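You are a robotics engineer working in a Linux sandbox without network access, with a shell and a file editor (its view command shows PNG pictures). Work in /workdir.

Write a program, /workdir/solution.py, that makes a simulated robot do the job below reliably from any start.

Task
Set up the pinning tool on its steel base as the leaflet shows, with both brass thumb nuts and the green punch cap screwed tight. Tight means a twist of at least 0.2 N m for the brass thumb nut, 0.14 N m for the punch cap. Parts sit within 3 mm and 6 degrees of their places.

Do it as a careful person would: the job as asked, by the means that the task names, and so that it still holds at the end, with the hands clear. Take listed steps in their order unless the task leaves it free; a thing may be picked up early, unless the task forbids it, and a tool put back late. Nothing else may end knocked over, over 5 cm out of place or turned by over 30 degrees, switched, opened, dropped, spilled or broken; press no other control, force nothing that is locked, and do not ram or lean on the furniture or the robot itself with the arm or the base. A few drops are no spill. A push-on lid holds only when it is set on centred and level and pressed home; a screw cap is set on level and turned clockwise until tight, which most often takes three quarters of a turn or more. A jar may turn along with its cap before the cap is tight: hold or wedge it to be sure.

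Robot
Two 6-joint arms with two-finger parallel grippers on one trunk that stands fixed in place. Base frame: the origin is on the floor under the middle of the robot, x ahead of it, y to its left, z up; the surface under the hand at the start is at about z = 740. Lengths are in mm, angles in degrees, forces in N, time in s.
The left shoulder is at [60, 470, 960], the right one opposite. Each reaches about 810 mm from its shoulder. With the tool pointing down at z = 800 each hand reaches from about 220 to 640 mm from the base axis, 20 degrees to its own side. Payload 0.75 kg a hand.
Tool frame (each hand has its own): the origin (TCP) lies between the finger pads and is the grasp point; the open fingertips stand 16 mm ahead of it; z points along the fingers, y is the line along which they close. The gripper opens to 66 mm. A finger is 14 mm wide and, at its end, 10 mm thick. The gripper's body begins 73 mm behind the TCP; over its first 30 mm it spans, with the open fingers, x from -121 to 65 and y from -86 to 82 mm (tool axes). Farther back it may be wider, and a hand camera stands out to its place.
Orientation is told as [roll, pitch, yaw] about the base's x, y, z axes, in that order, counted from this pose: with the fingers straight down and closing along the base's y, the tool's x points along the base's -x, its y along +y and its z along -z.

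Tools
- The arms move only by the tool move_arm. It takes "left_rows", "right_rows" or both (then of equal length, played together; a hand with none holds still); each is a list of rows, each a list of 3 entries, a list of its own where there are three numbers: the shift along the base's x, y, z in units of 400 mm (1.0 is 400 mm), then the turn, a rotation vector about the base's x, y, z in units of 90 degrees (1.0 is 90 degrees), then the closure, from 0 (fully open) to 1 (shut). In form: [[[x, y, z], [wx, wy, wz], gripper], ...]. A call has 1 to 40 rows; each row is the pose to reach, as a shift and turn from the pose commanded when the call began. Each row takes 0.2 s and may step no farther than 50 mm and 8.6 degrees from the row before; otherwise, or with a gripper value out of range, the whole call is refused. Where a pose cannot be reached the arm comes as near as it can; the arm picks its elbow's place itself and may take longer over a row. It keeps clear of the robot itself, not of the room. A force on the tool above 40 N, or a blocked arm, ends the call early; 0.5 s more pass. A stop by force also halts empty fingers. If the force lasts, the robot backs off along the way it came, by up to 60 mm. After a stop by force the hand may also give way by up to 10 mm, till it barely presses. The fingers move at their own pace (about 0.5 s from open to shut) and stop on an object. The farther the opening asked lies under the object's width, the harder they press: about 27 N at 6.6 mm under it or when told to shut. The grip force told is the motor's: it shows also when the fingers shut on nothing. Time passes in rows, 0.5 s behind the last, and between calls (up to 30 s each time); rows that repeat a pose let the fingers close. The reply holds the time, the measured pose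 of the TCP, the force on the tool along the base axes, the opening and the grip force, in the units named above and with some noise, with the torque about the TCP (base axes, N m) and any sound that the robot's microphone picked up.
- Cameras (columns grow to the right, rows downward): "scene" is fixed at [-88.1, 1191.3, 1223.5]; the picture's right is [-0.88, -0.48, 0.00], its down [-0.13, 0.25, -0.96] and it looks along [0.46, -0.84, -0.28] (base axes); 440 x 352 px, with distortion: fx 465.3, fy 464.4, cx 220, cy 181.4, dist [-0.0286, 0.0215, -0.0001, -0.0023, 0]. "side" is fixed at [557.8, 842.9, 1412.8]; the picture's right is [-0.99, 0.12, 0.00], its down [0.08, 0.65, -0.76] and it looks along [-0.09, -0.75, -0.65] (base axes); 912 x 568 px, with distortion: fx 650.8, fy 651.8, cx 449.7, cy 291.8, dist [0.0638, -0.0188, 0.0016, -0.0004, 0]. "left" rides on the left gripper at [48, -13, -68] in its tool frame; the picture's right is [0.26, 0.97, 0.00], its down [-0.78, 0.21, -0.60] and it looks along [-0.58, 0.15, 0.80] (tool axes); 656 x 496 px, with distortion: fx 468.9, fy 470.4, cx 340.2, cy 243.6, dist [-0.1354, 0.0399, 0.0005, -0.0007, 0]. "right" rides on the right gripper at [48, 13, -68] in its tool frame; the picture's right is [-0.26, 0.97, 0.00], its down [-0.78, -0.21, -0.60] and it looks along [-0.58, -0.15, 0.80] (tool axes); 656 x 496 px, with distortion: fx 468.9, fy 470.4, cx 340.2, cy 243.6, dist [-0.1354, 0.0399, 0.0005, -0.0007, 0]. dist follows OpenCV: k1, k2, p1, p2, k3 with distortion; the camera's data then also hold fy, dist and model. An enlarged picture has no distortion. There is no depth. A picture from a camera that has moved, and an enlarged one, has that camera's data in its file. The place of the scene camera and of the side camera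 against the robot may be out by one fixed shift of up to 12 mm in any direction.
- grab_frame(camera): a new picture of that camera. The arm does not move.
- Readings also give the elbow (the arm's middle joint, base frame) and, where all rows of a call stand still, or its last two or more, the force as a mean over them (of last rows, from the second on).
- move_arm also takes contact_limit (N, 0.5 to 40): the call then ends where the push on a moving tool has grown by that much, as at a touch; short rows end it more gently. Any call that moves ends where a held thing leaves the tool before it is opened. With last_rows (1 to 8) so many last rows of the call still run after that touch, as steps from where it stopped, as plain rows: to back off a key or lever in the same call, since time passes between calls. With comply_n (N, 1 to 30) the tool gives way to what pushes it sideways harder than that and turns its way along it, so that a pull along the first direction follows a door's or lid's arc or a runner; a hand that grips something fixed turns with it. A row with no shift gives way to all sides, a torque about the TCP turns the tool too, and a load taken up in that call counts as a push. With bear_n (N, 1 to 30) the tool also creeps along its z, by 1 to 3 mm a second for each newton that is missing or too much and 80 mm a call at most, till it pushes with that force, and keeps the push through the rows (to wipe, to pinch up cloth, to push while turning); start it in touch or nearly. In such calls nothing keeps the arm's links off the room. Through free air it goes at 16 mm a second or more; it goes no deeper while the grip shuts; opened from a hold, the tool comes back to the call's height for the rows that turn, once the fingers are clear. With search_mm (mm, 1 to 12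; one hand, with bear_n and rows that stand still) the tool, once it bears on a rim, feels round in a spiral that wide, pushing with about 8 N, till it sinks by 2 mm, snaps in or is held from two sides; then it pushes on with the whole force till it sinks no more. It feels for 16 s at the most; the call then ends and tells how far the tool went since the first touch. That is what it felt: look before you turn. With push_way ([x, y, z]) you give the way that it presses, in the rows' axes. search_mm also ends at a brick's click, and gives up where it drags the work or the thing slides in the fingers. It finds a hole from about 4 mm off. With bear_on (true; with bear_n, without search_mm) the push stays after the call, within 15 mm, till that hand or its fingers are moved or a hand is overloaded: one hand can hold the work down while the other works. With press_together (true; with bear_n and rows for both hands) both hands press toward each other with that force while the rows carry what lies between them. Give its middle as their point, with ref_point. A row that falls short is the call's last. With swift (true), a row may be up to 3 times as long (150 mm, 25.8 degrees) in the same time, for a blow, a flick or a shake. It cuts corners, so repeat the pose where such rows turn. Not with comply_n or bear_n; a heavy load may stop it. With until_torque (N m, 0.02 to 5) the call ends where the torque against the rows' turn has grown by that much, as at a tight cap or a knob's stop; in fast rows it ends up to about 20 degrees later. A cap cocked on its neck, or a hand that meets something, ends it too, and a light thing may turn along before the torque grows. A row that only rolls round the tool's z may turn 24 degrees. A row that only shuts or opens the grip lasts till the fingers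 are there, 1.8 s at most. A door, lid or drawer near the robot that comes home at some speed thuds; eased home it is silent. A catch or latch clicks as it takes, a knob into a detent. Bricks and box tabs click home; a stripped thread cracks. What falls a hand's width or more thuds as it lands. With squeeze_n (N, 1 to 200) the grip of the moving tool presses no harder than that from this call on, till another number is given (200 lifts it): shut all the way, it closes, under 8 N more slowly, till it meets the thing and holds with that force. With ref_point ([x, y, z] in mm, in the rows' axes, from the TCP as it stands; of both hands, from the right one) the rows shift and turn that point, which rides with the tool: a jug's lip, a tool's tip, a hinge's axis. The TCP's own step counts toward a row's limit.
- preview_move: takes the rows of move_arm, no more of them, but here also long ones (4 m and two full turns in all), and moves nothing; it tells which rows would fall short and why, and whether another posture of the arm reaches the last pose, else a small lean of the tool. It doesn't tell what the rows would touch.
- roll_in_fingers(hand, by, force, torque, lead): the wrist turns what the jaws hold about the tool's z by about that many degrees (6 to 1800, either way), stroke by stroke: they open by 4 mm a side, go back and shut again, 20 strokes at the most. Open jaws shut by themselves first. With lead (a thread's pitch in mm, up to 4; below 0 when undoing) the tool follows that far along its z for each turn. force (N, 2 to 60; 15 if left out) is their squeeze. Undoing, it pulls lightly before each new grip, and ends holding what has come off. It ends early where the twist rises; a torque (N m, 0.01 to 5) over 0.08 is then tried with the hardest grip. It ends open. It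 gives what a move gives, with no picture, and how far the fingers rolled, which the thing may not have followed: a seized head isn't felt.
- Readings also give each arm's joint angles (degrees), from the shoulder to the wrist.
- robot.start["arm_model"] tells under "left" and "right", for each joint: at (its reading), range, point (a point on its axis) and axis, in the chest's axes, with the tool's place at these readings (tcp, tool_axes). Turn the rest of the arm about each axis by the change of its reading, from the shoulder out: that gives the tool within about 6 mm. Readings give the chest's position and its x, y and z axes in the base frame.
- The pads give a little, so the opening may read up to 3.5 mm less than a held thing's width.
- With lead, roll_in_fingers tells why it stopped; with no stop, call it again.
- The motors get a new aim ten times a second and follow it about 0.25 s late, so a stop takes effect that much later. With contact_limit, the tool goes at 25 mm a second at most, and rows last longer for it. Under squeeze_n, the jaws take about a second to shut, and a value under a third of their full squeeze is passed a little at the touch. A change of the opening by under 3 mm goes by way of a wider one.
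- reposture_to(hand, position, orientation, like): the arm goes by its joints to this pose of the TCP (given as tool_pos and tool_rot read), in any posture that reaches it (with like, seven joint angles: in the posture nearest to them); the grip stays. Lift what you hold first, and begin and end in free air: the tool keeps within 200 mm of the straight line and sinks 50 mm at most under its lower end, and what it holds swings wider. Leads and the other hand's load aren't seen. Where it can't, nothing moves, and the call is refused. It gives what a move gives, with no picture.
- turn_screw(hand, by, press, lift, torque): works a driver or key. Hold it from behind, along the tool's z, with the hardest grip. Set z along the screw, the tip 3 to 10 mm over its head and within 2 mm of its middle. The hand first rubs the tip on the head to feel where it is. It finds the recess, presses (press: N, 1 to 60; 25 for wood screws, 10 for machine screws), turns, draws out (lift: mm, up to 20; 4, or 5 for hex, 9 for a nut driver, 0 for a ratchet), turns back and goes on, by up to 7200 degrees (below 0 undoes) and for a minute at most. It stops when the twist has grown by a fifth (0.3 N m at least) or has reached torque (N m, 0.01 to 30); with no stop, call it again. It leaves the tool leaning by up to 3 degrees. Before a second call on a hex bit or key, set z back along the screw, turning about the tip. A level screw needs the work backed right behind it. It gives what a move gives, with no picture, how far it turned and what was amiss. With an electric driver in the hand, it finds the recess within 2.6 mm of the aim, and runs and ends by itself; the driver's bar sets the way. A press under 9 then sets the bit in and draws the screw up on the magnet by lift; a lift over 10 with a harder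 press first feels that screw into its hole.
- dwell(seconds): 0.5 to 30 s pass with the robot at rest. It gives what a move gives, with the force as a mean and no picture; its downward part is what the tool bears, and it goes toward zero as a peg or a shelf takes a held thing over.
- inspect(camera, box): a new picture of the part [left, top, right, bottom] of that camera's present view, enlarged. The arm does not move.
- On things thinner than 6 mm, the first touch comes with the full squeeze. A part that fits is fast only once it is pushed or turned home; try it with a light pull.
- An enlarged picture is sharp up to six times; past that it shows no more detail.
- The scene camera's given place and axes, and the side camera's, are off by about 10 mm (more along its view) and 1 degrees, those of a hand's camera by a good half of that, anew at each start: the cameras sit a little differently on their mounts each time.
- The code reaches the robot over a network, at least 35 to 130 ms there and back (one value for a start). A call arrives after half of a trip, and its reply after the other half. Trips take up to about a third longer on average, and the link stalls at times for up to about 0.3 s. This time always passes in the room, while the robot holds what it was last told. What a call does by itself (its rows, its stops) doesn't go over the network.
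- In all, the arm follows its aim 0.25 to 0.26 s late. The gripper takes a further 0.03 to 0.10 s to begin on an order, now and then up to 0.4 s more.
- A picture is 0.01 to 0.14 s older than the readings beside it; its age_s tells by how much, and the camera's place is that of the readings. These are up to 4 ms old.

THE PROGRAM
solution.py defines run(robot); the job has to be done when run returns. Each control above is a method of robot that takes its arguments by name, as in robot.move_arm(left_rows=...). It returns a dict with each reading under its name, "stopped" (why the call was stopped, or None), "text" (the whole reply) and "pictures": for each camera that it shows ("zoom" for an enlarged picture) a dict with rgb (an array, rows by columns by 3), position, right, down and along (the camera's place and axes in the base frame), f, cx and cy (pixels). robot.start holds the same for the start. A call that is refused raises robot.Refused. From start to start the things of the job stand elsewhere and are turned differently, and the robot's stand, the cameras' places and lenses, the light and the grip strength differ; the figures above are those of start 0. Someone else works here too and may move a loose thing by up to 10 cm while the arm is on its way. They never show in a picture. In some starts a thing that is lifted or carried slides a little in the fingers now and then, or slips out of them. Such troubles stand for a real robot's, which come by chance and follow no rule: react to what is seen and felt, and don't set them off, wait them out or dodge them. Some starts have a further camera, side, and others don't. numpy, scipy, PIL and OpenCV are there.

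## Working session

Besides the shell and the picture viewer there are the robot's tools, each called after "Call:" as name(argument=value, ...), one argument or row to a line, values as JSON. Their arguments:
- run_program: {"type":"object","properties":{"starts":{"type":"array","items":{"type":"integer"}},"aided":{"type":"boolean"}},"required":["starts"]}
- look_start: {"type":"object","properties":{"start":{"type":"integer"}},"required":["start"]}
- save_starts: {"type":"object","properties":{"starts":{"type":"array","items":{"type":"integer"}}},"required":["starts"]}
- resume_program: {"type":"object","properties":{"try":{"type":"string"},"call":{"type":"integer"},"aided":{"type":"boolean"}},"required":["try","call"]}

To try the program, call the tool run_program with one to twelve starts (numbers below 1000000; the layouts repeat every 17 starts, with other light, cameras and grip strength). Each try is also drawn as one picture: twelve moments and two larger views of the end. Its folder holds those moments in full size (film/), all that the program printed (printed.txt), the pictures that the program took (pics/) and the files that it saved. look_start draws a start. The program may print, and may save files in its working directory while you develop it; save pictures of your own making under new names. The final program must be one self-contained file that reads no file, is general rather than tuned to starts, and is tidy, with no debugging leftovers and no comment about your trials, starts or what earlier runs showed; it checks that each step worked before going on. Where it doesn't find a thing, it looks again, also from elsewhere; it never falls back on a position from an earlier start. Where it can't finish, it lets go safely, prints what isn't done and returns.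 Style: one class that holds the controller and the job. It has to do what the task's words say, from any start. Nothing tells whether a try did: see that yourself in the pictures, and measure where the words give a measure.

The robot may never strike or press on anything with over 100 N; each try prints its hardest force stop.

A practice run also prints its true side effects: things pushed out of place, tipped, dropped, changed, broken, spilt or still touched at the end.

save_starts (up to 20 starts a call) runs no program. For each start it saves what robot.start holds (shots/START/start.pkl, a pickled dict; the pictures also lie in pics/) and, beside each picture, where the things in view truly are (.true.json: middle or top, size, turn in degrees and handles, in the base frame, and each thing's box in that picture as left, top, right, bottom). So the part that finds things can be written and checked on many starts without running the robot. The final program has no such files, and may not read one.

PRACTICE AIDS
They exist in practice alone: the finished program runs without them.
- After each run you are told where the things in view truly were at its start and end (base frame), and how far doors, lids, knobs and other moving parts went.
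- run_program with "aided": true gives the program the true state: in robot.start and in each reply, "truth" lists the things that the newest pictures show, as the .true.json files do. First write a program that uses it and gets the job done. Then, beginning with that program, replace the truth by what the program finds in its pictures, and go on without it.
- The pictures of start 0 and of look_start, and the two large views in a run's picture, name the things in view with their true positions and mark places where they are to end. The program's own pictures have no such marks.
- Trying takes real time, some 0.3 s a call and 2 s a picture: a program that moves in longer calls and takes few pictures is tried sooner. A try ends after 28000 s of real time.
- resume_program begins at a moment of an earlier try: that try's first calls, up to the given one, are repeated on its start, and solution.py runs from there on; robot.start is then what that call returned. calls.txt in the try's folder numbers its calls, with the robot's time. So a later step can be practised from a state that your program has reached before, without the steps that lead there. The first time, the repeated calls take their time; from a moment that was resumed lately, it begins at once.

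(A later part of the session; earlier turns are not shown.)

```bash
cd /workdir; cat src/f_move.py src/g_plan.py
```

```text
    # ------------------------------------------------------------ moving

    @staticmethod
    def tool_reading(reply, hand):
        roll, pitch, yaw = reply[hand + "_tool_rot"]
        return pose(reply[hand + "_tool_pos"]) @ spin(Z, yaw) @ spin(Y, pitch) @ spin(X, roll) @ DOWN

    @staticmethod
    def mirrored(hand, entry):
        x, y, z, yaw, lean = entry
        side = 1 if hand == "left" else -1
        return pointing_down([x, side * y, z], side * yaw, lean)

    def note(self, reply):
        for hand, arm in self.arms.items():
            arm.q, arm.width = inverse(hand, self.tool_reading(reply, hand)), reply[hand + "_width"]
            arm.angles, arm.force = reply[hand + "_joint angles"], np.array(reply[hand + "_ft_force"])
        return reply

    def holding_command(self, hand, q, force=0):
        """The joint commands at which the arm rests at these readings and bears down with this force."""
        return q + self.arms[hand].bias + (SAG - force) * self.point_rates(hand, q, 0 * Z)[0][2] / STIFFNESS

    def play(self, hand, commands, **options):
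        """Sends joint commands as rows, in as many calls as they need; ends at a stop."""
        arm, tools = self.arms[hand], [forward(hand, q) for q in commands]
        done = 0
        while done < len(commands):
            origin, rows = forward(hand, arm.command), []
            for T in tools[done:done + 40]:
                turn = unrot(T[:3, :3] @ origin[:3, :3].T) / (90 * DEG)
                if norm(turn) > 1.7:
                    break
                rows.append([((T[:3, 3] - origin[:3, 3]) / 400).tolist(), turn.tolist(), float(arm.closure)])
            done += len(rows)
            reply = self.note(self.robot.move_arm(**{hand + "_rows": rows}, **options))
            arm.command = commands[done - 1]
            if "out of reach" in reply["text"]:
                reply["stopped"] = "a pose is out of reach"
            if reply["stopped"]:
                self.log("stopped", reply["stopped"])
                arm.command, arm.aim, arm.synced = self.holding_command(hand, arm.q), arm.q, False
                break
        return reply

    def glide(self, hand, a, b, pace):
        """Joint commands from a to b, easing in and out, with rows of at most pace mm."""
        b = np.clip(b, -JOINT_STOP, JOINT_STOP)
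        tools = [forward(hand, q) for q in np.linspace(a, b, 7)]
        steps = np.array([untwist(inv(T) @ U) for T, U in zip(tools, tools[1:])])
        rows = 6 * max(norm(steps[:, :3]).max() / pace, norm(steps[:, 3:]).max() / (7.5 * DEG))
        count = int(rows) + (3 if rows > 1.5 else 1)
        shares = np.minimum(np.minimum(np.arange(count) + 1, count - np.arange(count)), 2)
        return list(a + np.outer(np.cumsum(shares) / shares.sum(), b - a))

    def drive(self, hand, aims, pace=35, force=0, **options):
        """Moves through joint readings, leading each joint by its sag and by the dead band of its friction."""
        arm = self.arms[hand]
        commands, here = [arm.command], arm.q
        for aim in np.clip(aims, -JOINT_STOP, JOINT_STOP):
            moving = np.abs(aim - here) > 0.01 * DEG
            lead = np.sign(aim - here) * SLACK
            command = np.where(moving, self.holding_command(hand, aim, force) + lead, commands[-1])
            commands += self.glide(hand, commands[-1], command, pace)
            here = aim
        arm.aim, arm.parked = here, False
        reply = self.play(hand, commands[1:], **options)
        if reply["stopped"] and not options:
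            raise Trouble(f"the {hand} arm was stopped: {reply['stopped']}")
        return reply

    def learn(self, hand, gain=0.3):
        """After a move through free air, takes part of what the joints fell short into the next commands."""
        arm = self.arms[hand]
        short = norm(forward(hand, arm.aim)[:3, 3] - forward(hand, arm.q)[:3, 3])
        if short > 5 and norm(arm.force * [1, 1, arm.force[2] > 0]) > 12:
            self.bear(hand, 0)
            raise Trouble(f"the {hand} hand has met something")
        arm.bias = np.clip(arm.bias + gain * (arm.aim - arm.q), -3 * DEG, 3 * DEG)

    def bear(self, hand, force):
        """Stays where the tool is and bears down with this force."""
        arm = self.arms[hand]
        return self.play(hand, self.glide(hand, arm.command, self.holding_command(hand, arm.q, force), 6))

    def set_fingers(self, hand, opening, rows=3):
        """Opens or shuts the fingers, with the arm leaning neither way."""
        arm = self.arms[hand]
        arm.closure = np.clip(1 - opening / OPEN, 0, 1)
        command = np.r_[self.holding_command(hand, arm.q)[:3], arm.command[3:]]
        self.play(hand, self.glide(hand, arm.command, command, 20) + [command] * (rows - 1))
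        return arm.width

    def slide(self, hand, T, pace=15):
        """Moves the tool on a straight line to a pose nearby."""
        start = self.tool(hand)
        shift, turn = T[:3, 3] - start[:3, 3], unrot(start[:3, :3].T @ T[:3, :3])
        count = int(norm(shift) / 25) + 1
        self.drive(hand, [self.joints_for(hand, pose(shift * k / count) @ start @ pose(turn=turn * k / count))
                          for k in range(1, count + 1)], pace)

    def steer(self, hand, T, tolerance, point=(0, 0, 0), tries=4):
        """Brings a point of the tool to where it is at the pose T; wrist joints that are nearly right stay still."""
        arm, point = self.arms[hand], np.array([point], float)
        for attempt in range(tries + 1):
            aim = self.joints_for(hand, T)
            still = np.abs(aim - arm.q) < np.radians([0, 0, 0, 1, 1, 0.6])
            error = norm(apply(T, point) - apply(self.tool(hand), point))[0]
            if attempt == tries or (error < tolerance and still[3:].all()):
                break
            aim[3:] = np.where(still[3:], arm.q[3:], aim[3:])
            for _ in range(2):
                rates, now = self.point_rates(hand, aim, point)
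                aim[:3] += np.linalg.solve(rates[:, :3], apply(T, point)[0] - now)
            self.drive(hand, [aim], 12)
            self.learn(hand)
        self.log("steer", attempt, error)
        return error

    def point_rates(self, hand, q, point):
        """How a point of the tool moves with each joint, and where it is."""
        arm = self.arms[hand]
        tool, points, axes = chain(hand, q + arm.offset + arm.wander)
        place = apply(tool, np.reshape(point, (1, 3)))[0]
        return np.cross(axes, place - points).T, place

    def align(self, hand, T, point, tolerance=0.7, tries=4):
        """Trims the sideways place of a point of the tool with the waist and the wrist's pitch alone."""
        arm, goal = self.arms[hand], apply(T, np.array([point], float))[0]
        for attempt in range(tries + 1):
            rates, now = self.point_rates(hand, arm.q, point)
            error = (goal - now)[:2]
            self.log("  align", attempt, error, now[2] - goal[2])
            if attempt == tries or norm(error) < tolerance + 0.1 * attempt:
                break
            rates = rates[:2, [0, 4]]
            change = np.linalg.lstsq(rates, error, rcond=None)[0]
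            aim = arm.q.copy()
            aim[[0, 4]] += np.clip(change, -2 * DEG, 2 * DEG) * (np.abs(change) * norm(rates.T) > 0.6 * tolerance)
            self.drive(hand, [aim], 12)
            self.learn(hand, 0.4)
        return norm(error)

    # ------------------------------------------------------------ keeping clear

    def clearance(self, tools, balls, apart=(), on_table=0):
        """For a stack of tool poses, the least gap to the table and to the things; some balls may go near the table."""
        points = apply(tools, balls[:, :3])
        gaps = (points[..., 2] - self.table - balls[:, 3])[:, on_table:].min(1)
        low, high = points.min(1) - 70, points.max(1) + 70
        for thing in [*self.known(), *self.planned, BODY]:
            middle = middle_of(thing.form, thing.pose)
            near = norm(middle - np.clip(middle, low, high)) < thing.form.radius
            if near.any() and not thing.holder and all(thing is not other for other in apart):
                local = apply(inv(thing.pose), points[near])
                gaps[near] = np.minimum(gaps[near], (distance(thing.form.solids, local) - balls[:, 3]).min(1))
        return gaps

    def route_margin(self, hand, corners, balls):
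        """How much more room than needed a path through these joint readings has; less is needed near its ends."""
        path = np.vstack([np.linspace(a, b, int(np.abs(b - a).max() / (2.5 * DEG)) + 3)
                          for a, b in zip(corners, corners[1:])])
        tools = np.array([self.tool(hand, q) for q in path])
        gaps = self.clearance(tools, balls)
        needed = np.full(len(path), 20.0)
        for end in (0, -1):
            needed = np.minimum(needed, gaps[end] - 2 + 0.25 * norm(tools[:, :3, 3] - tools[end, :3, 3]))
        return (gaps - needed).min()

    def travel(self, hand, T, opening=None):
        """Takes the tool to a pose by the lowest of a few routes that is clear."""
        arm = self.arms[hand]
        for other in HANDS:
            if other != hand:
                self.park(other)
        if not arm.synced:
            self.reposture(hand, arm.command)
        if opening is not None:
            arm.closure = 1 - opening / OPEN
        balls = hand_balls(hand, max(arm.width, opening or 0))
        if arm.held:
            part = part_balls(arm.held.form)
            balls = np.vstack([balls, np.c_[apply(arm.held.pose, part[:, :3]), part[:, 3]]])
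        ends, best = (self.tool(hand), T), (-np.inf, None)
        for lift, tuck in product((0, 25, 50, 80, 120, 170), (0, 40, 100)):
            height, corners = max(end[2, 3] for end in ends) + lift, [arm.q]
            for end in ends if lift + tuck else ():
                inward = (SHOULDER[hand] - end[:3, 3]) * [1, 1, 0]
                q = self.joints_for(hand, pose(inward / norm(inward) * tuck + (height - end[2, 3]) * Z) @ end)
                corners.append(np.clip(q, JOINT_LOW - 4 * DEG, JOINT_HIGH + 4 * DEG))
            corners.append(self.joints_for(hand, T))
            best = max(best, (self.route_margin(hand, corners, balls), corners), key=lambda entry: entry[0])
            if best[0] >= 0:
                break
        self.log("travel", hand, T[:3, 3], lift, tuck, best[0])
        if best[0] < -8:
            raise Trouble(f"no clear way for the {hand} hand")
        self.drive(hand, best[1][1:], 28 if arm.held else 40)
        self.learn(hand)

    def park(self, hand):
        arm = self.arms[hand]
        if not arm.parked:
            others = [other for other in self.arms.values() if other is not arm]
            was, others[0].parked = others[0].parked, True
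            self.travel(hand, self.mirrored(hand, PARK))
            arm.parked, others[0].parked = True, was

    def reposture(self, hand, command):
        """Gives the arm its pose outright, so that its command is known again after a stop."""
        arm, T = self.arms[hand], forward(hand, command)
        R = (T @ DOWN)[:3, :3]
        angles = np.degrees([np.arctan2(R[2, 1], R[2, 2]), -np.arcsin(R[2, 0]), np.arctan2(R[1, 0], R[0, 0])])
        self.note(self.robot.reposture_to(hand=hand, position=T[:3, 3].tolist(), orientation=angles.tolist(),
                                          like=list(arm.angles)))
        arm.command, arm.synced = command, True

    def start_arms(self):
        for hand, arm in self.arms.items():
            self.reposture(hand, inverse(hand, self.mirrored(hand, PARK)))
            arm.parked = True

    # ------------------------------------------------------------ choosing grips

    def pose_costs(self, hand, tools, opening, thing, standoff=False):
        """How ill each of an array of working poses suits an arm; infinite where it cannot be taken."""
        q, balls = self.joints_for(hand, tools), hand_balls(hand, opening)
        costs = np.full(tools.shape[:-2], np.inf)
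        fits = within_limits(q) & within_limits(self.joints_for(hand, raised(tools, 30)), 3 * DEG)
        if standoff:
            fits &= within_limits(self.joints_for(hand, tools @ pose(-STANDOFF * Z)), 2 * DEG)
        if fits.any():
            q, gaps = np.degrees(q[fits]), self.clearance(tools[fits], balls, [thing], on_table=12)
            if standoff:
                gaps = np.minimum(gaps, self.clearance(tools[fits] @ pose(-STANDOFF * Z), balls, [thing]) - 2)
            costs[fits] = ((np.maximum(58 - q[:, 2], 0) / 11) ** 2 + (np.maximum(q[:, 1] - 62, 0) / 4) ** 2
                           + (q[:, 3] / 30) ** 2 + (q[:, 5] / 120) ** 4
                           + np.where(gaps > 0.5, 12 * np.exp(-gaps / 4), np.inf))
        for T in self.arms[hand].mishaps:
            aside, turned = norm((tools - T)[..., :2, 3]), norm(norm((tools - T)[..., :3, :3]))
            costs += 4 * np.exp(-(aside / 40) ** 2 - (turned / 0.6) ** 2)
        return costs

    def grip_poses(self, kind, T, point, axis, dip):
        """The tool poses that hold a part lying at T, in rows that differ only by its symmetry; and each row's lean."""
        place, leaning = apply(T, np.array([point], float))[0], []
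        if axis is None and abs(T[2, 2]) > 0.97:
            ways = np.array([[rot(yaw * DEG * Z) @ Y for yaw in range(0, 360, 6)]])
        else:
            way = np.cross(Z, T[:3, 2]) / norm(T[:2, 2]) if axis is None else T[:3, :3] @ axis
            ways = np.array([[way], [-way]])[:2 if abs(way[2]) < 0.6 else 0]
        ways = ways if SHAPES[kind].round else ways.reshape(-1, 1, 3)[::1 if len(ways) > 1 else 3]
        level = np.cross(ways, Z) / norm(ways[..., :2])[..., None]
        frames = np.tile(pose(place), (*ways.shape[:2], 1, 1))
        frames[..., :3, :3] = np.stack([level, ways, np.cross(level, ways)], -1)
        dip = min(dip, place[2] - apply(T, SHAPES[kind].edges[:, :3])[:, 2].min() - 1.5)
        for lean in LEANS:
            pads = apply(pointing_down(0 * Z, 0, lean), PAD)
            low = pads[:, 2].min()
            contact = np.average(pads, 0, np.exp(-((pads[:, 2] - low - dip) / 2.5) ** 2))
            leaning.append(pointing_down([-contact[0], 0, -low - dip], 0, lean))
        tools = frames @ np.array(leaning)[:, None, None]
        return tools.reshape(-1, ways.shape[1], 4, 4), np.repeat(LEANS, len(ways))

    def picks(self, thing, T):
        """The ways to take a part lying at T, the cheapest first; with both ends alike, either may become its top."""
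        options, flips = [], [UPRIGHT]
        if thing.kind in REVERSIBLE and T[2, 2] < 0.5:
            flips.append(pose(2 * thing.form.middle) @ spin(Y, 180))
        for flip, (point, axis, width, dip, penalty) in product(flips, GRIPS[thing.kind]):
            tools, leans = self.grip_poses(thing.kind, T @ flip, point, axis, dip)
            opening = min(width + 14, OPEN)
            for hand in HANDS:
                costs = self.pose_costs(hand, tools, opening, thing, standoff=True)
                options += [Record(hand=hand, flip=flip, grip=inv(T @ flip) @ row[own.argmin()], point=np.array(point),
                                   axis=axis, width=width, opening=opening, cost=own.min() + penalty + (lean / 18) ** 2)
                            for row, own, lean in zip(tools, costs, leans) if np.isfinite(own.min())]
        return sorted(options, key=lambda option: option.cost)

    def goal_costs(self, thing, option, goals):
        """The cost of putting a part, held in this way, at each of the goal poses."""
        return self.pose_costs(option.hand, goals @ option.grip, option.width + RELEASE, thing)

    def plan_carry(self, thing, T, goals, limit=np.inf, memo=None):
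        """The cheapest way to take a part from T to one of the goal poses with a single grip."""
        best, memo = Record(total=np.inf), {} if memo is None else memo
        for option in self.picks(thing, T):
            if option.cost < min(best.total, limit):
                key = (option.hand, *option.grip[2 if thing.form.round else slice(3)].round(2).ravel())
                if key not in memo:
                    memo[key] = self.goal_costs(thing, option, goals).min()
                option.total, option.stage = option.cost + memo[key], None
                best = min(best, option, key=lambda entry: entry.total)
        return best

    def free_spots(self, thing):
        """Places on the bare mat where a part can be set down, those nearest to both arms first."""
        grid = np.mgrid[260:640:20, -300:500:20].reshape(2, -1).T
        reach = max(thing.form.radius, 40)
        ring = np.array([reach * share * rot(angle * DEG * Z)[:2, 0] for share in (0.5, 1) for angle in range(0, 360, 30)])
        bare = self.mat_seen(self.views, (grid[:, None] + ring).reshape(-1, 2))[0].reshape(len(grid), -1)
        spots = np.array([pose([*place, self.table]) for place in grid])
        free = (bare.mean(1) > 0.9) & (self.clearance(spots, np.array([[0, 0, 10, reach], [0, 0, 100, 0]]), [thing], 1) > 4)
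        chosen = []
        for spot in sorted(spots[free], key=lambda T: max(norm(T[:3, 3] - shoulder) for shoulder in SHOULDER.values())):
            if all(norm(spot[:3, 3] - other[:3, 3]) > 55 for other in chosen):
                chosen.append(spot)
        return chosen

    def free_places(self, thing, rests):
        """Poses in which a part can be set down on the bare mat."""
        lies = [spin(Z, yaw) @ rest for rest in rests
                for yaw in range(0, 360, 360 if thing.form.round and rest[2, 2] > 0.9 else 30)]
        return np.reshape([spot @ lie for spot in self.free_spots(thing) for lie in lies], (-1, 4, 4))

    def plan_relay(self, thing, options, goals, limit=np.inf):
        """The cheapest first carry to a spot on the mat from which the goal is reached with a second grip."""
        first, *others = RESTS[thing.kind][:2]
        places = self.free_places(thing, [first] + [rest for rest in others if rest[2, 2] > thing.pose[2, 2] - 0.5])
        best, options = Record(total=limit), options[:10] + options[10::len(options) // 20 + 1]
        if not len(places) or not options:
            return Record(total=np.inf)
        stages = places[:, None] @ SYMMETRIES[thing.kind]
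        costs = np.array([option.cost + self.goal_costs(thing, option, stages) for option in options])
        firsts, memo = costs.min((0, 2)), {}
        for number, index in enumerate(np.argsort(firsts)):
            if firsts[index] < best.total and (number < 40 or best.total == limit):
                total = firsts[index]
                total += self.plan_carry(thing, places[index], goals, best.total - total, memo).total
                if total < best.total:
                    which, turn = np.unravel_index(costs[:, index].argmin(), costs[:, index].shape)
                    best = Record(**{**vars(options[which]), "total": total, "stage": stages[index, turn]})
        return best if best.total < limit else Record(total=np.inf)

    def plan(self, thing, goals):
        """The next carry on a part's way to its goal: with one grip, or by way of the mat where that is easier."""
        best, options = self.plan_carry(thing, thing.pose, goals), self.picks(thing, thing.pose)
        if best.total > 15:
            best = min(best, self.plan_relay(thing, options, goals, best.total - 7), key=lambda entry: entry.total)
        if not np.isfinite(best.total):
            homes = self.free_places(thing, RESTS[thing.kind][:1])[::3]
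            best = self.plan_relay(thing, options, (homes[:, None] @ SYMMETRIES[thing.kind]).reshape(-1, 4, 4))
        return best

    def plan_early_move(self, thing):
        """A carry to the mat for a part that the half-built tool would wall in, or None."""
        now, frames = self.picks(thing, thing.pose), {"base": self.of("base")[0].pose}
        for step in STEPS:
            frames[step.kind] = frames[step.support] @ pose(step.place)
            if step.kind == thing.kind:
                break
            self.planned.append(Record(form=SHAPES[step.kind], pose=frames[step.kind], holder=None))
        later, plan = self.picks(thing, thing.pose), None
        if now and (not later or later[0].cost > now[0].cost + 7):
            plan = self.plan_relay(thing, now, raised(frames[step.kind], step.release) @ SYMMETRIES[step.kind])
        self.planned = []
        return plan if plan and np.isfinite(plan.total) else None

    def plan_strokes(self, thing, seat):
        """The hand and the tool's poses, 6 degrees apart, of the best clockwise stroke on a seated nut or cap."""
        screw, best = SCREWS[thing.kind], Record(cost=np.inf)
        tools, leans = self.grip_poses(thing.kind, seat, screw.point, None, screw.dip)
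        tools[leans == 0, :, :2, 3] = seat[:2, 3]
        tools, lean_costs = np.tile(tools[:, ::-1], (1, 2, 1, 1)), (leans / 14) ** 2 + 2 * (leans != 0)
        for hand in HANDS:
            costs = self.pose_costs(hand, tools, screw.opening, thing) + lean_costs[:, None]
            for count in (26, 21, 16, 11, 8):
                worst = np.lib.stride_tricks.sliding_window_view(costs, count, 1).max(2) + 200 / count
                row, first = np.unravel_index(worst.argmin(), worst.shape)
                if worst.min() < best.cost:
                    best = Record(cost=worst.min(), hand=hand, grips=inv(seat) @ tools[row, first:first + count])
        return best
```

```bash
cd /workdir; cat src/h_work.py
```

```text
    # ------------------------------------------------------------ taking and setting down

    def look(self, hand, thing, *doubts):
        """Takes a picture and refines the estimate; tells whether the thing is where it is thought to be."""
        self.absorb(self.take_view(hand), {thing.name: doubts})
        self.log("look", {other.name: round(other.score, 2) for other in self.known() if other.score})
        return thing.score > GOOD_FIT

    def look_at_loose(self, hand, thing):
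        own = own_axes(thing.pose)
        return self.look(hand, thing, own @ spread(4, 0.1, 0.3, 6) @ own.T, own @ spread(6, 2, 2, 14) @ own.T)

    def look_at_held(self, thing):
        return self.look(thing.holder, thing, self.in_fingers(thing, [2.5, 0.1, 2.5], [1, 6, 1]),
                         self.in_fingers(thing, [5, 0.1, 5], [3, 16, 3]))

    def look_at_work(self, thing):
        """Makes sure that the held part is in the fingers and that the base has stayed in its place."""
        if not self.look_at_held(thing):
            raise Trouble(f"the {thing.name} is not seen in the fingers")
        if self.of("base")[0].doubted:
            raise Trouble("the base is not where it was")

    @staticmethod
    def in_fingers(thing, shifts, turns):
        """Covariance of a held part's pose for shifts and turns (degrees) along the tool's axes, about the pads."""
        own = adjoint(inv(thing.pose) @ pose(9 * Z))
        return own @ np.diag(np.r_[shifts, np.radians(turns)] ** 2) @ own.T

    def take_hold(self, hand, thing, option):
        """Makes the part ride with the tool; the shut fingers have centred and squared it."""
        held = inv(self.tool(hand)) @ thing.pose
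        point, across = apply(held, option.point[None])[0], held[:3, :3] @ option.grip[:3, 1]
        if option.axis is None:
            across = Y - held[:3, 2] * held[1, 2]
        held = pose(point * [1, 0, 1], np.cross(across / norm(across), Y)) @ pose(-point) @ held
        thing.pose, thing.holder, self.arms[hand].held = held, hand, thing
        self.derive(thing, held, 0, self.in_fingers(thing, [0.7, 0.25, 0.6], [0.7, 1.2, 0.7]))

    def close_on(self, hand, thing, T, width, tolerance):
        """Brings the open fingers round a part and shuts them."""
        opening = self.arms[hand].width
        self.slide(hand, T)
        self.learn(hand)
        self.steer(hand, T, tolerance, 10 * Z)
        gripped = self.set_fingers(hand, 0, rows=5)
        self.log("gripped", thing.name, gripped, width)
        if not -4.5 < gripped - width < 2:
            self.let_go(hand, opening)
            raise Trouble(f"the fingers did not close on the {thing.name}")

    def approach(self, thing, option):
        """Looks at a part from near by and grips it."""
        hand = option.hand
        self.travel(hand, thing.pose @ option.grip @ pose(-STANDOFF * Z), option.opening)
        for near in (False, True):
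            if near:
                T = thing.pose @ option.grip @ pose(-16 * Z)
                self.slide(hand, T)
                self.learn(hand)
                self.steer(hand, T, 2, 10 * Z)
            if not self.look_at_loose(hand, thing):
                thing.doubted = True
                raise Trouble(f"the {thing.name} is not where it was")
        self.close_on(hand, thing, thing.pose @ option.grip, option.width, 1.2)

    def fetch(self, thing, option):
        """Grips a part and lifts it."""
        hand = option.hand
        self.set_down(thing, thing.pose @ option.flip, spread(0, 0, 0, 0), thing)
        self.approach(thing, option)
        thing.taken = Record(**{**vars(option), "stage": thing.pose})
        self.take_hold(hand, thing, option)
        self.slide(hand, raised(self.tool(hand), 34 if thing.kind == "pillar" else 24), pace=10)
        self.learn(hand)

    def let_go(self, hand, opening):
        """Opens the fingers and lifts the hand clear."""
        arm = self.arms[hand]
        if arm.held:
            thing, T = arm.held, self.place_of(arm.held)
            thing.holder = arm.held = None
            self.set_down(thing, T, spread(0.7, 0.7, 1, 1))
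        self.set_fingers(hand, opening)
        self.slide(hand, raised(self.tool(hand), 30))
        self.learn(hand)

    def lower(self, thing, goal, force, stride):
        """Feeds a held part straight down to a position, pushing harder where it sticks; gives what is left to go."""
        hand, push = thing.holder, 0
        arm, end = self.arms[hand], pose(goal[:3, 3] - self.place_of(thing)[:3, 3]) @ self.tool(hand)
        left = self.place_of(thing)[2, 3] - goal[2, 3]
        while left > 1 + push / 6 and push <= force:
            step = min(left, stride)
            aim = self.joints_for(hand, raised(end, left - step))
            aim[[0, 3, 5]] = np.where(np.abs(aim - arm.q) < np.radians([0.15, 0, 0, 0.4, 0, 0.4]), arm.q, aim)[[0, 3, 5]]
            reply = self.drive(hand, [aim], 4 + push, push)
            before, left = left, self.place_of(thing)[2, 3] - goal[2, 3]
            self.log("  lower", push, left, (self.place_of(thing) - goal)[:2, 3], reply[hand + "_ft_force"])
            push += 3 * (before - left < 0.35 * step)
        return left

    def hover(self, thing, goal, height):
        """The tool's pose that holds the part at this height over a goal pose."""
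        return raised(goal, height) @ inv(thing.pose)

    def stage(self, thing, option):
        """Sets the held part down on the mat."""
        hand = thing.holder
        self.travel(hand, self.hover(thing, option.stage, 25))
        self.look_at_held(thing)
        self.steer(hand, self.hover(thing, option.stage, 12), 3)
        self.lower(thing, raised(option.stage, -2), 0, 6)
        self.bear(hand, 0)
        place = self.place_of(thing)[:3, 3] - option.stage[:3, 3]
        self.let_go(hand, option.opening)
        self.set_down(thing, pose(place * [1, 1, 0]) @ option.stage, spread(1, 0.1, 0.1, 2))

    # ------------------------------------------------------------ fitting

    def seat_of(self, step):
        """Where a step's part is to go; springs and bar are aimed at the tops of the pillars as they stand."""
        T = self.of(step.support)[0].pose @ pose(step.place)
        if step.kind in ("spring", "bar"):
            tops = sorted((apply(pillar.pose, 85 * Z[None])[0] for pillar in self.of("pillar")),
                          key=lambda top: (top - T[:3, 3]) @ T[:3, 0])
            if step.kind == "spring":
                T[:2, 3] = tops[int(step.place[0] > 0)][:2]
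            else:
                way = tops[1] - tops[0]
                T = pose([*np.mean(tops, 0)[:2], T[2, 3]], np.arctan2(way[1], way[0]) * Z)
        return T

    def engage(self, thing, step, turn):
        """Brings the held part over its pin or hole and feels it in; tells whether it went all the way down."""
        hand = thing.holder
        self.look_at_work(thing)
        for height in (13, 4):
            T = self.hover(thing, self.seat_of(step) @ turn, step.entries[0] + height)
            self.slide(hand, T, pace=8)
            self.learn(hand)
            self.steer(hand, T, 2.5, thing.pose[:3, 3], 2)
        self.look_at_work(thing)
        seat = self.seat_of(step) @ turn
        for entry in step.entries:
            self.align(hand, self.hover(thing, seat, entry + 4), thing.pose[:3, 3])
            self.log("seat", seat[:3, 3], "part", untwist(inv(seat) @ self.place_of(thing)) * [1, 1, 1, 57, 57, 57])
            if self.lower(thing, raised(seat, max(entry - 6, step.release)), 6, 5) > 3:
                return False
        return self.lower(thing, raised(seat, step.release - 0.5), 9, 12) < 3.5

    def misplacement(self, thing, step):
        """How far a part is from its place: sideways, upward, and in degrees."""
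        seat = self.of(step.support)[0].pose @ pose(step.place)
        errors = np.array([untwist(inv(seat @ turn) @ thing.pose) for turn in SYMMETRIES[step.kind]])
        error = errors[norm(errors[:, 3:]).argmin()]
        return norm(error[:2]), error[2], norm(error[3:5] if thing.form.round else error[3:]) / DEG

    def insert(self, thing, step, option):
        """Fits the held part, lets go of it and checks by sight that it sits in its place."""
        hand, support, option.grip = thing.holder, self.of(step.support)[0], inv(thing.pose)
        turns = SYMMETRIES[step.kind]
        turn = turns[self.goal_costs(thing, option, raised(self.seat_of(step), step.release) @ turns).argmin()]
        self.travel(hand, self.hover(thing, self.seat_of(step) @ turn, step.entries[0] + 24))
        attempts = 0
        while not self.engage(thing, step, turn):
            attempts += 1
            self.slide(hand, raised(self.tool(hand), self.seat_of(step)[2, 3] + step.entries[0] + 18
                                    - self.place_of(thing)[2, 3]), pace=8)
            self.learn(hand)
            if attempts == 4:
                raise Trouble(f"the {thing.name} does not go in")
        self.bear(hand, 0)
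        held, rest = inv(support.pose) @ self.place_of(thing), step.release * (step.kind in SCREWS)
        self.log("seated", thing.name, held[:3, 3])
        self.let_go(hand, option.width + RELEASE)
        seat = raised(support.pose @ pose(step.place), rest) @ spin(Z, np.arctan2(held[1, 0], held[0, 0]) / DEG)
        self.set_down(thing, seat, spread(0.5, 0.7, 0.7, 2), support)
        thing.placed = step
        self.check_place(hand, thing)

    def sits(self, thing, step):
        """Whether a part is in its place; a nut or cap may still stand on the top of its thread."""
        aside, above, degrees = self.misplacement(thing, step)
        return aside < 3 and degrees < 5.5 and -3 < above < 2.8 + step.release * (step.kind in SCREWS)

    def check_place(self, hand, thing):
        """Makes sure by sight, if need be from elsewhere too, that a part sits in its place."""
        support = self.of(thing.placed.support)[0]
        place = inv(support.pose) @ thing.pose
        stations = self.stations(middle_of(thing.form, thing.pose), thing.form.radius)[:2]
        self.jog()
        while not (self.look(hand, thing, spread(0.5, 6, 2, 4), spread(4, 6, 12, 10)) and self.sits(thing, thing.placed)):
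            self.log("unsure", thing.name, thing.score > GOOD_FIT, *self.misplacement(thing, thing.placed))
            if not stations:
                thing.placed, thing.doubted = None, thing.score < GOOD_FIT
                raise Trouble(f"the {thing.name} does not sit in its place")
            self.set_down(thing, support.pose @ place, spread(0.5, 0.7, 0.7, 2), support)
            hand = stations[0].hand
            self.travel(hand, stations.pop(0).tool, OPEN)
        self.log("placed", thing.name, thing.score > GOOD_FIT, *self.misplacement(thing, thing.placed))
        return hand

    def sweep(self, hand, tools, **options):
        """Moves each joint by as much as it changes along these poses of the tool."""
        joints = self.joints_for(hand, tools)
        return self.drive(hand, self.arms[hand].q + joints[1:] - joints[0], **options)

    def twist_felt(self, hand, reply):
        return -np.dot(reply[hand + "_wrist_torque"], self.tool_reading(reply, hand)[:3, 2])

    def wring(self, hand, tools, enough):
        """Turns on in small steps till the wrist feels enough twist; gives the most that it felt."""
        most = 0
        for step in range(min(len(tools) - 1, 14)):
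            most = max(most, self.twist_felt(hand, self.sweep(hand, tools[step:step + 2], until_torque=1)))
            self.log("  wring", step, most, self.arms[hand].width)
            if most > enough:
                break
        return most

    def reach_for_screw(self, thing, step, height, end=0):
        """Takes a hand over a nut or cap, at the start or the end of a stroke; gives the hand and the stroke."""
        plan = self.plan_strokes(thing, self.seat_of(step))
        if not np.isfinite(plan.cost):
            raise Trouble(f"the {thing.name} cannot be turned from any side")
        self.travel(plan.hand, raised(self.seat_of(step), height + 25) @ plan.grips[end], SCREWS[thing.kind].opening)
        self.look(plan.hand, thing, spread(0.5, 3, 2, 4))
        return plan.hand, plan.grips

    def tighten(self, thing, step):
        """Turns a nut or cap that stands on its thread, stroke by stroke, till it has taken the twist asked for."""
        screw, support = SCREWS[thing.kind], self.of(step.support)[0]
        height = np.clip(self.misplacement(thing, step)[1], 0, 10)
        hand, grips = self.reach_for_screw(thing, step, height)
        frictions, twists, snug = [0.07], [0], False
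        for stroke in range(650 // len(grips)):
            heights = np.linspace(height, max(height - len(grips) / 30, 0), len(grips))
            tools = np.array([raised(self.seat_of(step), z) @ grip for z, grip in zip(heights, grips)])
            self.close_on(hand, thing, tools[0], screw.width, 2.2)
            before = inv(self.seat_of(step)) @ self.tool(hand) @ inv(grips[0])  # DEV
            if snug:
                friction = np.median(frictions)
                twists.append(self.wring(hand, tools, 1.4 * screw.tight + friction) - friction)
                snug = twists[-1] > 0.5 * screw.tight
            else:
                reply = self.sweep(hand, tools, until_torque=0.8 * screw.tight)
                snug = bool(reply["stopped"])
                frictions += [] if snug else [self.twist_felt(hand, reply)]
            self.log("stroke", stroke, height, before[:3, 3], frictions[-1], twists)
            self.set_fingers(hand, screw.opening, rows=2)
            if max(twists) > 1.3 * screw.tight or sum(twist > 0.5 * screw.tight for twist in twists) > 3:
                break
            height, done = heights[-1], norm(self.joints_for(hand, tools) - self.arms[hand].q).argmin()
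            self.drive(hand, self.joints_for(hand, raised(self.seat_of(step), height + 8) @ grips[done::-1]))
            self.learn(hand)
            if stroke % 5 == 4:
                self.jog()
                self.set_down(thing, raised(self.seat_of(step), height), spread(0.4, 2, 0.7, 2), support)
                self.look(hand, thing, spread(0.5, 3, 2, 4))
                self.log("progress", self.misplacement(thing, step))
        self.let_go(hand, screw.opening)
        self.set_down(thing, self.seat_of(step), spread(0.4, 1, 0.7, 2), support)
        self.log("tightened", thing.name, twists)
        hand = self.check_place(hand, thing)
        if max(twists) < screw.tight or self.misplacement(thing, step)[1] > 2.8:
            raise Trouble(f"the {thing.name} is not tight")
        return hand

    def check_clamp(self, hand, nut):
        """If the clamp under a tight nut has swung, slackens the nut and turns the clamp back into line."""
        clamp = min(self.of("clamp"), key=lambda clamp: norm(clamp.pose[:3, 3] - nut.pose[:3, 3]))
        self.look(hand, clamp, spread(0.4, 0.2, 0.5, 5), spread(0.4, 0.2, 0.5, 15))
        self.log("clamp", clamp.score, self.misplacement(clamp, clamp.placed))
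        if self.misplacement(clamp, clamp.placed)[2] < 4:
            return
        hand, grips = self.reach_for_screw(nut, nut.placed, 0, -1)
        tools, screw = self.seat_of(nut.placed) @ grips[::-1], SCREWS["nut"]
        self.close_on(hand, nut, tools[0], screw.width, 2.2)
        self.sweep(hand, tools)
        self.let_go(hand, screw.opening)
        for option in [option for option in self.picks(clamp, clamp.pose) if option.axis is X][:1]:
            self.approach(clamp, option)
            seat = min(self.seat_of(clamp.placed) @ SYMMETRIES["clamp"], key=lambda T: norm(T[:3, 0] - clamp.pose[:3, 0]))
            self.sweep(option.hand, np.array([clamp.pose, seat]) @ option.grip)
            self.let_go(option.hand, option.opening)
            self.set_down(clamp, seat, spread(0.5, 0.3, 0.5, 3), self.of("base")[0])
        raise Trouble(f"the {clamp.name} had swung")

    # ------------------------------------------------------------ the job

    def recover(self):
        """After a mishap: notes what a hand has lost, and puts back what it still holds."""
        for hand, arm in self.arms.items():
            thing = arm.held
            arm.mishaps.append(self.tool(hand))
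            if thing and self.set_fingers(hand, 0) < thing.taken.width - 6:
                here, there = self.place_of(thing)[:2, 3], thing.taken.stage[:2, 3]
                thing.whereabouts = np.r_[here + (there - here) * 60 / max(norm(there - here), 120), self.table]
                thing.pose = thing.holder = arm.held = None
            if self.tool(hand)[2, 3] < self.table + 150:
                self.slide(hand, raised(self.tool(hand), 30))
            if arm.held:
                self.stage(thing, thing.taken)

    def persist(self, action, *arguments):
        """Carries out an action, trying again after each of a few mishaps."""
        for attempt in range(PATIENCE):
            try:
                return action(*arguments)
            except Trouble as trouble:
                self.log("TROUBLE", trouble)
                for _ in range(3):
                    with suppress(Trouble):
                        self.recover()
                        break
                if attempt == PATIENCE - 1 or any(arm.held for arm in self.arms.values()):
                    raise

    def search_lost(self, kind):
        """Looks again for the things that were not where they should be, and for those of this kind not yet found."""
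        base = self.of("base")[0]
        if base.doubted:
            riders, last = [(thing, inv(base.pose) @ thing.pose) for thing in self.things if thing.placed], base.pose
            self.search(base)
            if base.pose is None:
                base.pose, base.doubted = last, True
                raise Trouble("the base is not found")
            for thing, place in riders:
                self.set_down(thing, base.pose @ place, spread(0.3, 0.3, 0.5, 1), base)
        for thing in self.things:
            if thing.kind in GRIPS and not thing.placed and (thing.kind == kind if thing.pose is None else thing.doubted):
                self.search(thing)

    def place_part(self, step):
        """Brings a loose part of the step's kind to its place, by way of the mat if need be."""
        for _ in range(5):
            self.search_lost(step.kind)
            goals = raised(self.seat_of(step), step.release) @ SYMMETRIES[step.kind]
            loose = [thing for thing in self.of(step.kind) if not thing.placed and thing.pose is not None]
            if not loose:
                raise Trouble(f"the {step.kind} is not found")
            for thing in loose:
                if self.sits(thing, step):
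                    thing.placed = step
                    return
            thing = min(loose, key=lambda thing: self.plan_carry(thing, thing.pose, goals).total)
            option = self.plan(thing, goals)
            if not np.isfinite(option.total):
                break
            self.log("plan", thing.name, option.hand, option.total, option.stage is not None, np.degrees(self.joints_for(option.hand, thing.pose @ option.flip @ option.grip)))
            self.fetch(thing, option)
            if option.stage is None:
                return self.insert(thing, step, option)
            self.stage(thing, option)
        raise Trouble(f"the {thing.name} is out of reach")

    def do_step(self, step):
        if not any(thing.placed is step for thing in self.things):
            self.place_part(step)
        thing = next(thing for thing in self.things if thing.placed is step)
        if step.kind in SCREWS:
            hand = self.tighten(thing, step)
            if step.kind == "nut":
                self.check_clamp(hand, thing)

    def move_early(self, thing):
        """Moves a part to a free spot if the half-built tool would wall it in."""
        self.search_lost(thing.kind)
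        option = thing.pose is not None and self.plan_early_move(thing)
        if option:
            self.log("early", thing.name, option.hand, option.total, option.stage[:2, 3])
            self.fetch(thing, option)
            self.stage(thing, option)

    def withdraw(self):
        """Sets down anything still held, if need be just where it is, and takes both hands away from the work."""
        for hand, arm in self.arms.items():
            if arm.held:
                self.lower(arm.held, pose([*self.place_of(arm.held)[:2, 3], self.table]), 0, 8)
                self.let_go(hand, arm.held.taken.opening)
        for hand in HANDS:
            self.park(hand)

    def run(self):
        steps = list(STEPS)
        try:
            self.start_arms()
            self.persist(self.survey)
            for thing in self.things:
                if thing.kind in GRIPS:
                    self.persist(self.move_early, thing)
            while steps:
                self.persist(self.do_step, steps[0])
                steps.pop(0)
        except (Trouble, self.robot.Refused) as trouble:
            print(f"Stopped: {trouble}. Not done: {', '.join(step.kind for step in steps)}.")
        try:
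            self.persist(self.withdraw)
        except (Trouble, self.robot.Refused) as trouble:
            print(f"The hands are not clear: {trouble}.")


def run(robot):
    PinningToolJob(robot).run()
```

```bash
cd /workdir; cat dev/harness.py dev/ck.py dev/chaos.py dev/fresh.py dev/lg.sh dev/sum.sh dev/x1.py dev/ed.py; ls dev runs
```

```text
import fcntl,resource,sys,pickle,time,traceback,os
os.environ.setdefault('OMP_NUM_THREADS','1')
sys.path[:0]=['/workdir','/workdir/dev']
from main import *
import main
cv2.setNumThreads(1)
np.set_printoptions(precision=2,suppress=True,linewidth=220)
NAME={'tool base':'base','nest block':'nest','anvil bush':'bush','strap clamp':'clamp','brass thumb nut':'nut','guide pillar':'pillar','die spring':'spring','top bar':'bar','punch':'punch','punch cap':'cap','leaflet':'leaflet'}
class Rec:
    def __init__(s,robot,n=0): s._r=robot; s.start=robot.start; s.Refused=robot.Refused; s.n=n; s.L=[]; s.f=open('log.txt','w',buffering=1); s.truth=[]; s.t=0; s.L.append({**{k:v for k,v in robot.start.items() if k!='pictures'},'name':'start','n':n,'pics':{c:{k:v for k,v in p.items() if k!='rgb'} for c,p in robot.start.get('pictures',{}).items()}})
    def flush(s):
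        with open('log.pkl','ab') as f: pickle.dump(s.L,f)
        s.L=[]
    def __getattr__(s,name):
        def call(**kw):
            rep=getattr(s._r,name)(**kw); s.n+=1; s.t=rep.get('t',s.t)
            d={k:v for k,v in rep.items() if k!='pictures'}; d['pics']={c:{k:v for k,v in p.items() if k!='rgb'} for c,p in rep.get('pictures',{}).items()}
            d.update(name=name,n=s.n,kw=kw); s.L.append(d)
            if rep.get('truth'): s.truth=rep['truth']
            txt=rep.get('text','')
            extra=[l for l in txt.split('\n') if l and not l.startswith(('t:','left_','right_','chest','truth','stops so far')) and 'joints allow' not in l]
            if name!='grab_frame' and extra: s.f.write(f'{s.n} TEXT {extra}\n')
            return rep
        return call
def fmt(w):
    if isinstance(w,(float,np.floating)): return f'{w:.2f}'
    return str(w).replace('np.float64','').replace('\n',' ')
def snapshot(job):
    forms=[t.form for t in job.things]
    for t in job.things: t.form=None
    r=pickle.dumps((job.arms,job.things,job.table,job.covariance.astype(np.float32)))
    for t,f in zip(job.things,forms): t.form=f
    return r
class Dev(PinningToolJob):
    def do_step(s,step):
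        super().do_step(step); s.truth([step.kind,'base']); s.checkpoint(step.kind+str(step.place[0]))
    def candidates(s,*a):
        with open(f'/tmp/lock{os.getpid()%2}','w') as f:
            fcntl.flock(f,fcntl.LOCK_EX); return super().candidates(*a)
    def survey(s):
        super().survey(); s.truth(); s.checkpoint('survey')
    def recover(s):
        s.truth(); s.checkpoint('recover'); super().recover()
    def debug_stroke(s,hand,k): pass
    def log(s,*w): s.robot.f.write(f'{s.robot.n} '+' '.join(fmt(x) for x in w)+'\n')
    def play(s,hand,commands,*a,**k):
        r=super().play(hand,commands,*a,**k); arm=s.arms[hand]
        s.robot.L[-1]['ctl']=dict(hand=hand,command=commands[-1].copy(),q=arm.q.copy(),aim=arm.aim.copy(),bias=arm.bias.copy(),off=arm.offset+arm.wander,held=arm.held and arm.held.name)
        return r
    def absorb(s,view,doubts=None):
        r=super().absorb(view,doubts)
        if doubts is not None and s.robot.L: s.robot.L[-1]['state']=snapshot(s); s.robot.L[-1]['view']={k:v for k,v in vars(view).items() if k not in('rgb','field','colours')}
        return r
    def truth(s,kinds=None):
        s.log('TRUTH',[(NAME[t['name']],t['centre'],t['yaw'],t['tilt'],t['foot_top_z']) for t in s.robot.truth if t['name'] in NAME and (not kinds or NAME[t['name']] in kinds)])
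    def checkpoint(s,tag):
        s.log('CHECKPOINT',tag,'t',s.robot.t,'cpu',time.process_time(),'MB',resource.getrusage(0).ru_maxrss//1000)
        d={k:v for k,v in vars(s).items() if k not in('robot','views')}
        if s.views and not os.path.exists('views.pkl'): pickle.dump(s.views,open('views.pkl','wb'))
        pickle.dump(d,open(f'ck_{s.robot.n}.pkl','wb')); s.robot.flush()
    @classmethod
    def resume(cls,robot,run,n):
        s=cls.__new__(cls); vars(s).update(pickle.load(open(f'/workdir/runs/{run}/ck_{n}.pkl','rb'))); s.robot=Rec(robot,n); vars(s).setdefault('guesses',[])
        s.views=pickle.load(open(f'/workdir/runs/{run}/views.pkl','rb'))
        for h,a in s.arms.items():
            for k,v in dict(synced=True,angles=robot.start[h+'_joint angles'],force=np.zeros(3),mishaps=[]).items(): vars(a).setdefault(k,v)
        for t in s.things:
            t.form=SHAPES[t.kind]
            if isinstance(t.placed,Record): t.placed=[x for x in STEPS if x.kind==t.kind and x.place[0]==t.placed.place[0]][0]
            for k,v in dict(last=None,doubted=False,lost=False,score=0).items(): vars(t).setdefault(k,v)
        return s
def guarded(job,f):
    try: f()
    except Exception: tb=traceback.format_exc(); job.log(tb); print(tb[-600:])
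    job.checkpoint('end')

class Chaos(Dev):
    """drops every part once on its way"""
    def __init__(s,robot,kinds=None,screw=False):
        super().__init__(robot); s.dropped=set(); s.kinds=kinds; s.screw=screw
        s.rng=np.random.default_rng(int(abs(robot.start['left_tool_pos'][0]*1000+robot.start['right_tool_pos'][1]*77))+int(time.time())//3600)
    def travel(s,hand,T,opening=None):
        t=s.arms[hand].held
        if t and t.name not in s.dropped and (s.kinds is None or t.kind in s.kinds):
            s.dropped.add(t.name); s.frac=s.rng.uniform(0,.35) if s.rng.random()<.65 else s.rng.uniform(.35,.9); s.log('CHAOS',t.name,s.frac)
        try: super().travel(hand,T,opening)
        finally: s.frac=None
    frac=None
    shove=True
    def insert(s,thing,step,option):
        if s.shove and thing.name in s.dropped:
            s.shove=False
            if s.rng.random()<.4:
                b=s.of('base')[0]; a=s.rng.uniform(0,6.28); b.pose=pose(s.rng.uniform(25,80)*np.array([np.cos(a),np.sin(a),0]))@b.pose@spin(Z,s.rng.uniform(-15,15)); s.log('SHOVE',b.pose[:3,3])
        return super().insert(thing,step,option)
    def play(s,hand,commands,*a,**k):
        if s.frac is None or not s.arms[hand].held: return super().play(hand,commands,*a,**k)
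        n=min(int(s.frac*len(commands)),34); s.frac=None; real=s.robot._r
        class Fake:
            def move_arm(_,**kw):
                rows=kw[hand+'_rows'][:n+4]; rows=[[r[0],r[1],r[2] if i<n else max(0,1-(s.arms[hand].width+14)/66)] for i,r in enumerate(rows)]
                rep=dict(real.move_arm(**{hand+'_rows':rows})); rep['stopped']=rep['stopped'] or 'fake drop'; return rep
        s.robot._r=Fake()
        try: return super().play(hand,commands,*a,**k)
        finally: s.robot._r=real
    def tighten(s,thing,step):
        return super().tighten(thing,step) if s.screw else 'left'
    def check_clamp(s,hand,nut):
        if s.screw: super().check_clamp(hand,nut)
    def persist(s,action,*a):
        try: return super().persist(action,*a)
        except Trouble as t:
            s.log('GAVEUP',t); print('GAVEUP',t)
            if action.__name__!='do_step' or a[0].kind in('nest','pillar','bar') or any(x.held for x in s.arms.values()): raise
    def search(s,thing):
        super().search(thing); s.log('SEARCH',thing.name,None if thing.pose is None else (middle_of(thing.form,thing.pose).round(),thing.pose[:3,2].round(2))); s.truth([thing.kind]); s.checkpoint('search')
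from off import *
import os
def ck(run,n,cls=PinningToolJob):
    s=cls.__new__(cls); vars(s).update(pickle.load(open(f'/workdir/runs/{run}/ck_{n}.pkl','rb'))); vars(s).setdefault('guesses',[])
    s.views=pickle.load(open(f'/workdir/runs/{run}/views.pkl','rb'))
    for a in s.arms.values(): vars(a).setdefault('mishaps',[])
    for t in s.things:
        t.form=SHAPES[t.kind]; vars(t).setdefault("lost",False)
        if isinstance(t.placed,Record): t.placed=[x for x in STEPS if x.kind==t.kind and x.place[0]==t.placed.place[0]][0]
    return s
def desc(job,t,p):
    if not p or not np.isfinite(getattr(p,'total',0)): return 'X'
    return f"{p.hand[0]}{np.degrees(np.arccos(-(t.pose@p.grip)[2,2])):.0f}:{p.cost:.0f}/{getattr(p,'total',0):.0f}{'' if getattr(p,'stage',None) is None else '>'+str(p.stage[:2,3].astype(int))}"
def grabs(job,run,a,b):
    L=readlog(f'/workdir/runs/{run}'); fs=sorted((f for f in glob.glob(f'/workdir/runs/{run}/pics/*.png') if '/000_' not in f),key=lambda f:int(os.path.basename(f).split('_')[0]))
    k=len(fs)-sum(d['name']=='grab_frame' for d in L); V=[]
    for d in L[1:]:
        for h in HANDS:
            if h+'_width' in d and d['n']<=b: job.arms[h].width=d[h+'_width']
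        if d['name']=='grab_frame':
            if a<=d['n']<=b:
                for c,p in d['pics'].items():
                    rgb=cv2.imread(fs[k])[...,::-1].copy(); v=job.make_view(c,dict(p,rgb=rgb)); v.rgb=rgb; v.n=d['n']; V.append(v)
            k+=1
    return V
class Loud(PinningToolJob):
    def log(s,*w): print('  ',*[f'{x:.2f}' if isinstance(x,float) else x for x in w])
def desc(job,t,p):
    if not p or not np.isfinite(getattr(p,'total',0)): return 'X'
    return f"{p.hand[0]}{np.degrees(np.arccos(-(t.pose@p.flip@p.grip)[2,2])):.0f}{'' if p.axis is None else 'e'}:{p.cost:.0f}/{getattr(p,'total',0):.0f}{'' if getattr(p,'stage',None) is None else '>'+str(p.stage[:2,3].astype(int))+'t%d'%round(np.degrees(np.arccos(np.clip(p.stage[2,2],-1,1))))}"
import sys; sys.path.insert(0,'/workdir/dev')
from harness import *
main.PATIENCE=5
def run(robot):
    job=Chaos(Rec(robot)); guarded(job,job.run)
import sys; sys.path.insert(0,'/workdir/dev')
from harness import *
def run(robot):
    job=Dev(Rec(robot)); guarded(job,job.run)
#!/bin/bash
# lg.sh run [from] [to] [exclude regex]
grep -v "travel${4:+\|$4}" /workdir/runs/$1/log.txt | awk -v a=${2:-0} -v b=${3:-99999} '$1>=a && $1<=b' | sed -e "s/\.0\([],]\)/\1/g" -e 's/  */ /g' -e "s/[(']//g" -e "s/)//g" | cut -c1-${W:-220}
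#!/bin/bash
# sum.sh RUN : troubles and searches
for d in /workdir/runs/$1_start*; do echo "== $(basename $d) $(grep CHECKPOINT $d/log.txt | tail -1 | cut -d' ' -f1,3-)"; grep "TROUBLE\|GAVEUP\|SHOVE\|unsure\|Traceback\|TEXT\|SEARCH.*None${2:+\|$2}" $d/log.txt | grep -v "fake drop\|stopped in row\|the twist\|torque" | sed -e 's/np.float64//g; s/[()]//g; s/\.0,/,/g; s/  */ /g; s/array//g' | cut -c1-${W:-140} | head -${N:-16}; done
# x1.py run:n[,n..] ... -> overlay sheet of looks
import sys; sys.path.insert(0,'/workdir/dev')
from looks import *
ims=[]
for a in sys.argv[2:]:
    run,ns=a.split(':'); E={e[0]:e for e in looks(run)}
    for n in ns.split(','):
        n=max(k for k in E if k<=int(n)); job,v=restore(E[n]); im=draw(job,v,None,1); cv2.putText(im,f'{run} {n}',(4,16),0,.5,(0,255,255),1); ims.append(im)
sheet(ims,int(sys.argv[1]),'/tmp/m.png')
def sub(path,old,new,count=1):
    p='/workdir/src/'+path; s=open(p).read()
    assert s.count(old)>=1,(path,old[:60])
    assert count!=1 or s.count(old)==1,('ambiguous',path,old[:60])
    open(p,'w').write(s.replace(old,new))
def between(path,a,b,new):
    p='/workdir/src/'+path; s=open(p).read(); i=s.index(a); j=s.index(b,i+1) if b else len(s)
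    open(p,'w').write(s[:i]+new+s[j:])
dev:
__pycache__
attrs.py
basefit.pkl
basefit10.pkl
basefit9.pkl
build.py
cal.pkl
chaos.py
ck.py
ed.py
fitkin.py
fresh.py
geo.py
harness.py
held.py
jt.py
jumps.py
kin.py
layouts.py
lg.sh
lib0.py
looks.py
mont.py
off.py
plot.py
sag.py
sag2.py
sag3.py
stat.py
sum.sh
t1.py
t10.py
t11.py
t2.py
t3.py
t4.py
t5.py
t6.py
t7.py
t8.py
t9.py
tr.py
u1.py
u10.py
u11.py
u2.py
u3.py
u4.py
u5.py
u6.py
u7.py
u8.py
u9.py
v1.py
vis0.py
w1.py
w2.py
x1.py
x2.py
y1.py
z1.py
z2.py
z3.py
z4.py

runs:
002_start9
003_start10
003_start9
004_start9
005_start9
006_start10
006_start9
007_start9
008_start9
009_start0
009_start12
009_start14
009_start16
009_start3
009_start4
009_start7
010_start6
010_start9
011_start9
012_start9
013_start9
014_start9
015_start9
016_start9
017_start9
018_start9
019_start9
020_start0
020_start1
020_start2
020_start3
020_start4
020_start5
020_start6
020_start7
021_start10
021_start11
021_start12
021_start13
021_start14
021_start15
021_start16
021_start8
022_start0
022_start11
022_start2
022_start4
022_start6
022_start8
023_start0
023_start8
024_start0
024_start1
024_start14
024_start3
024_start5
024_start7
```

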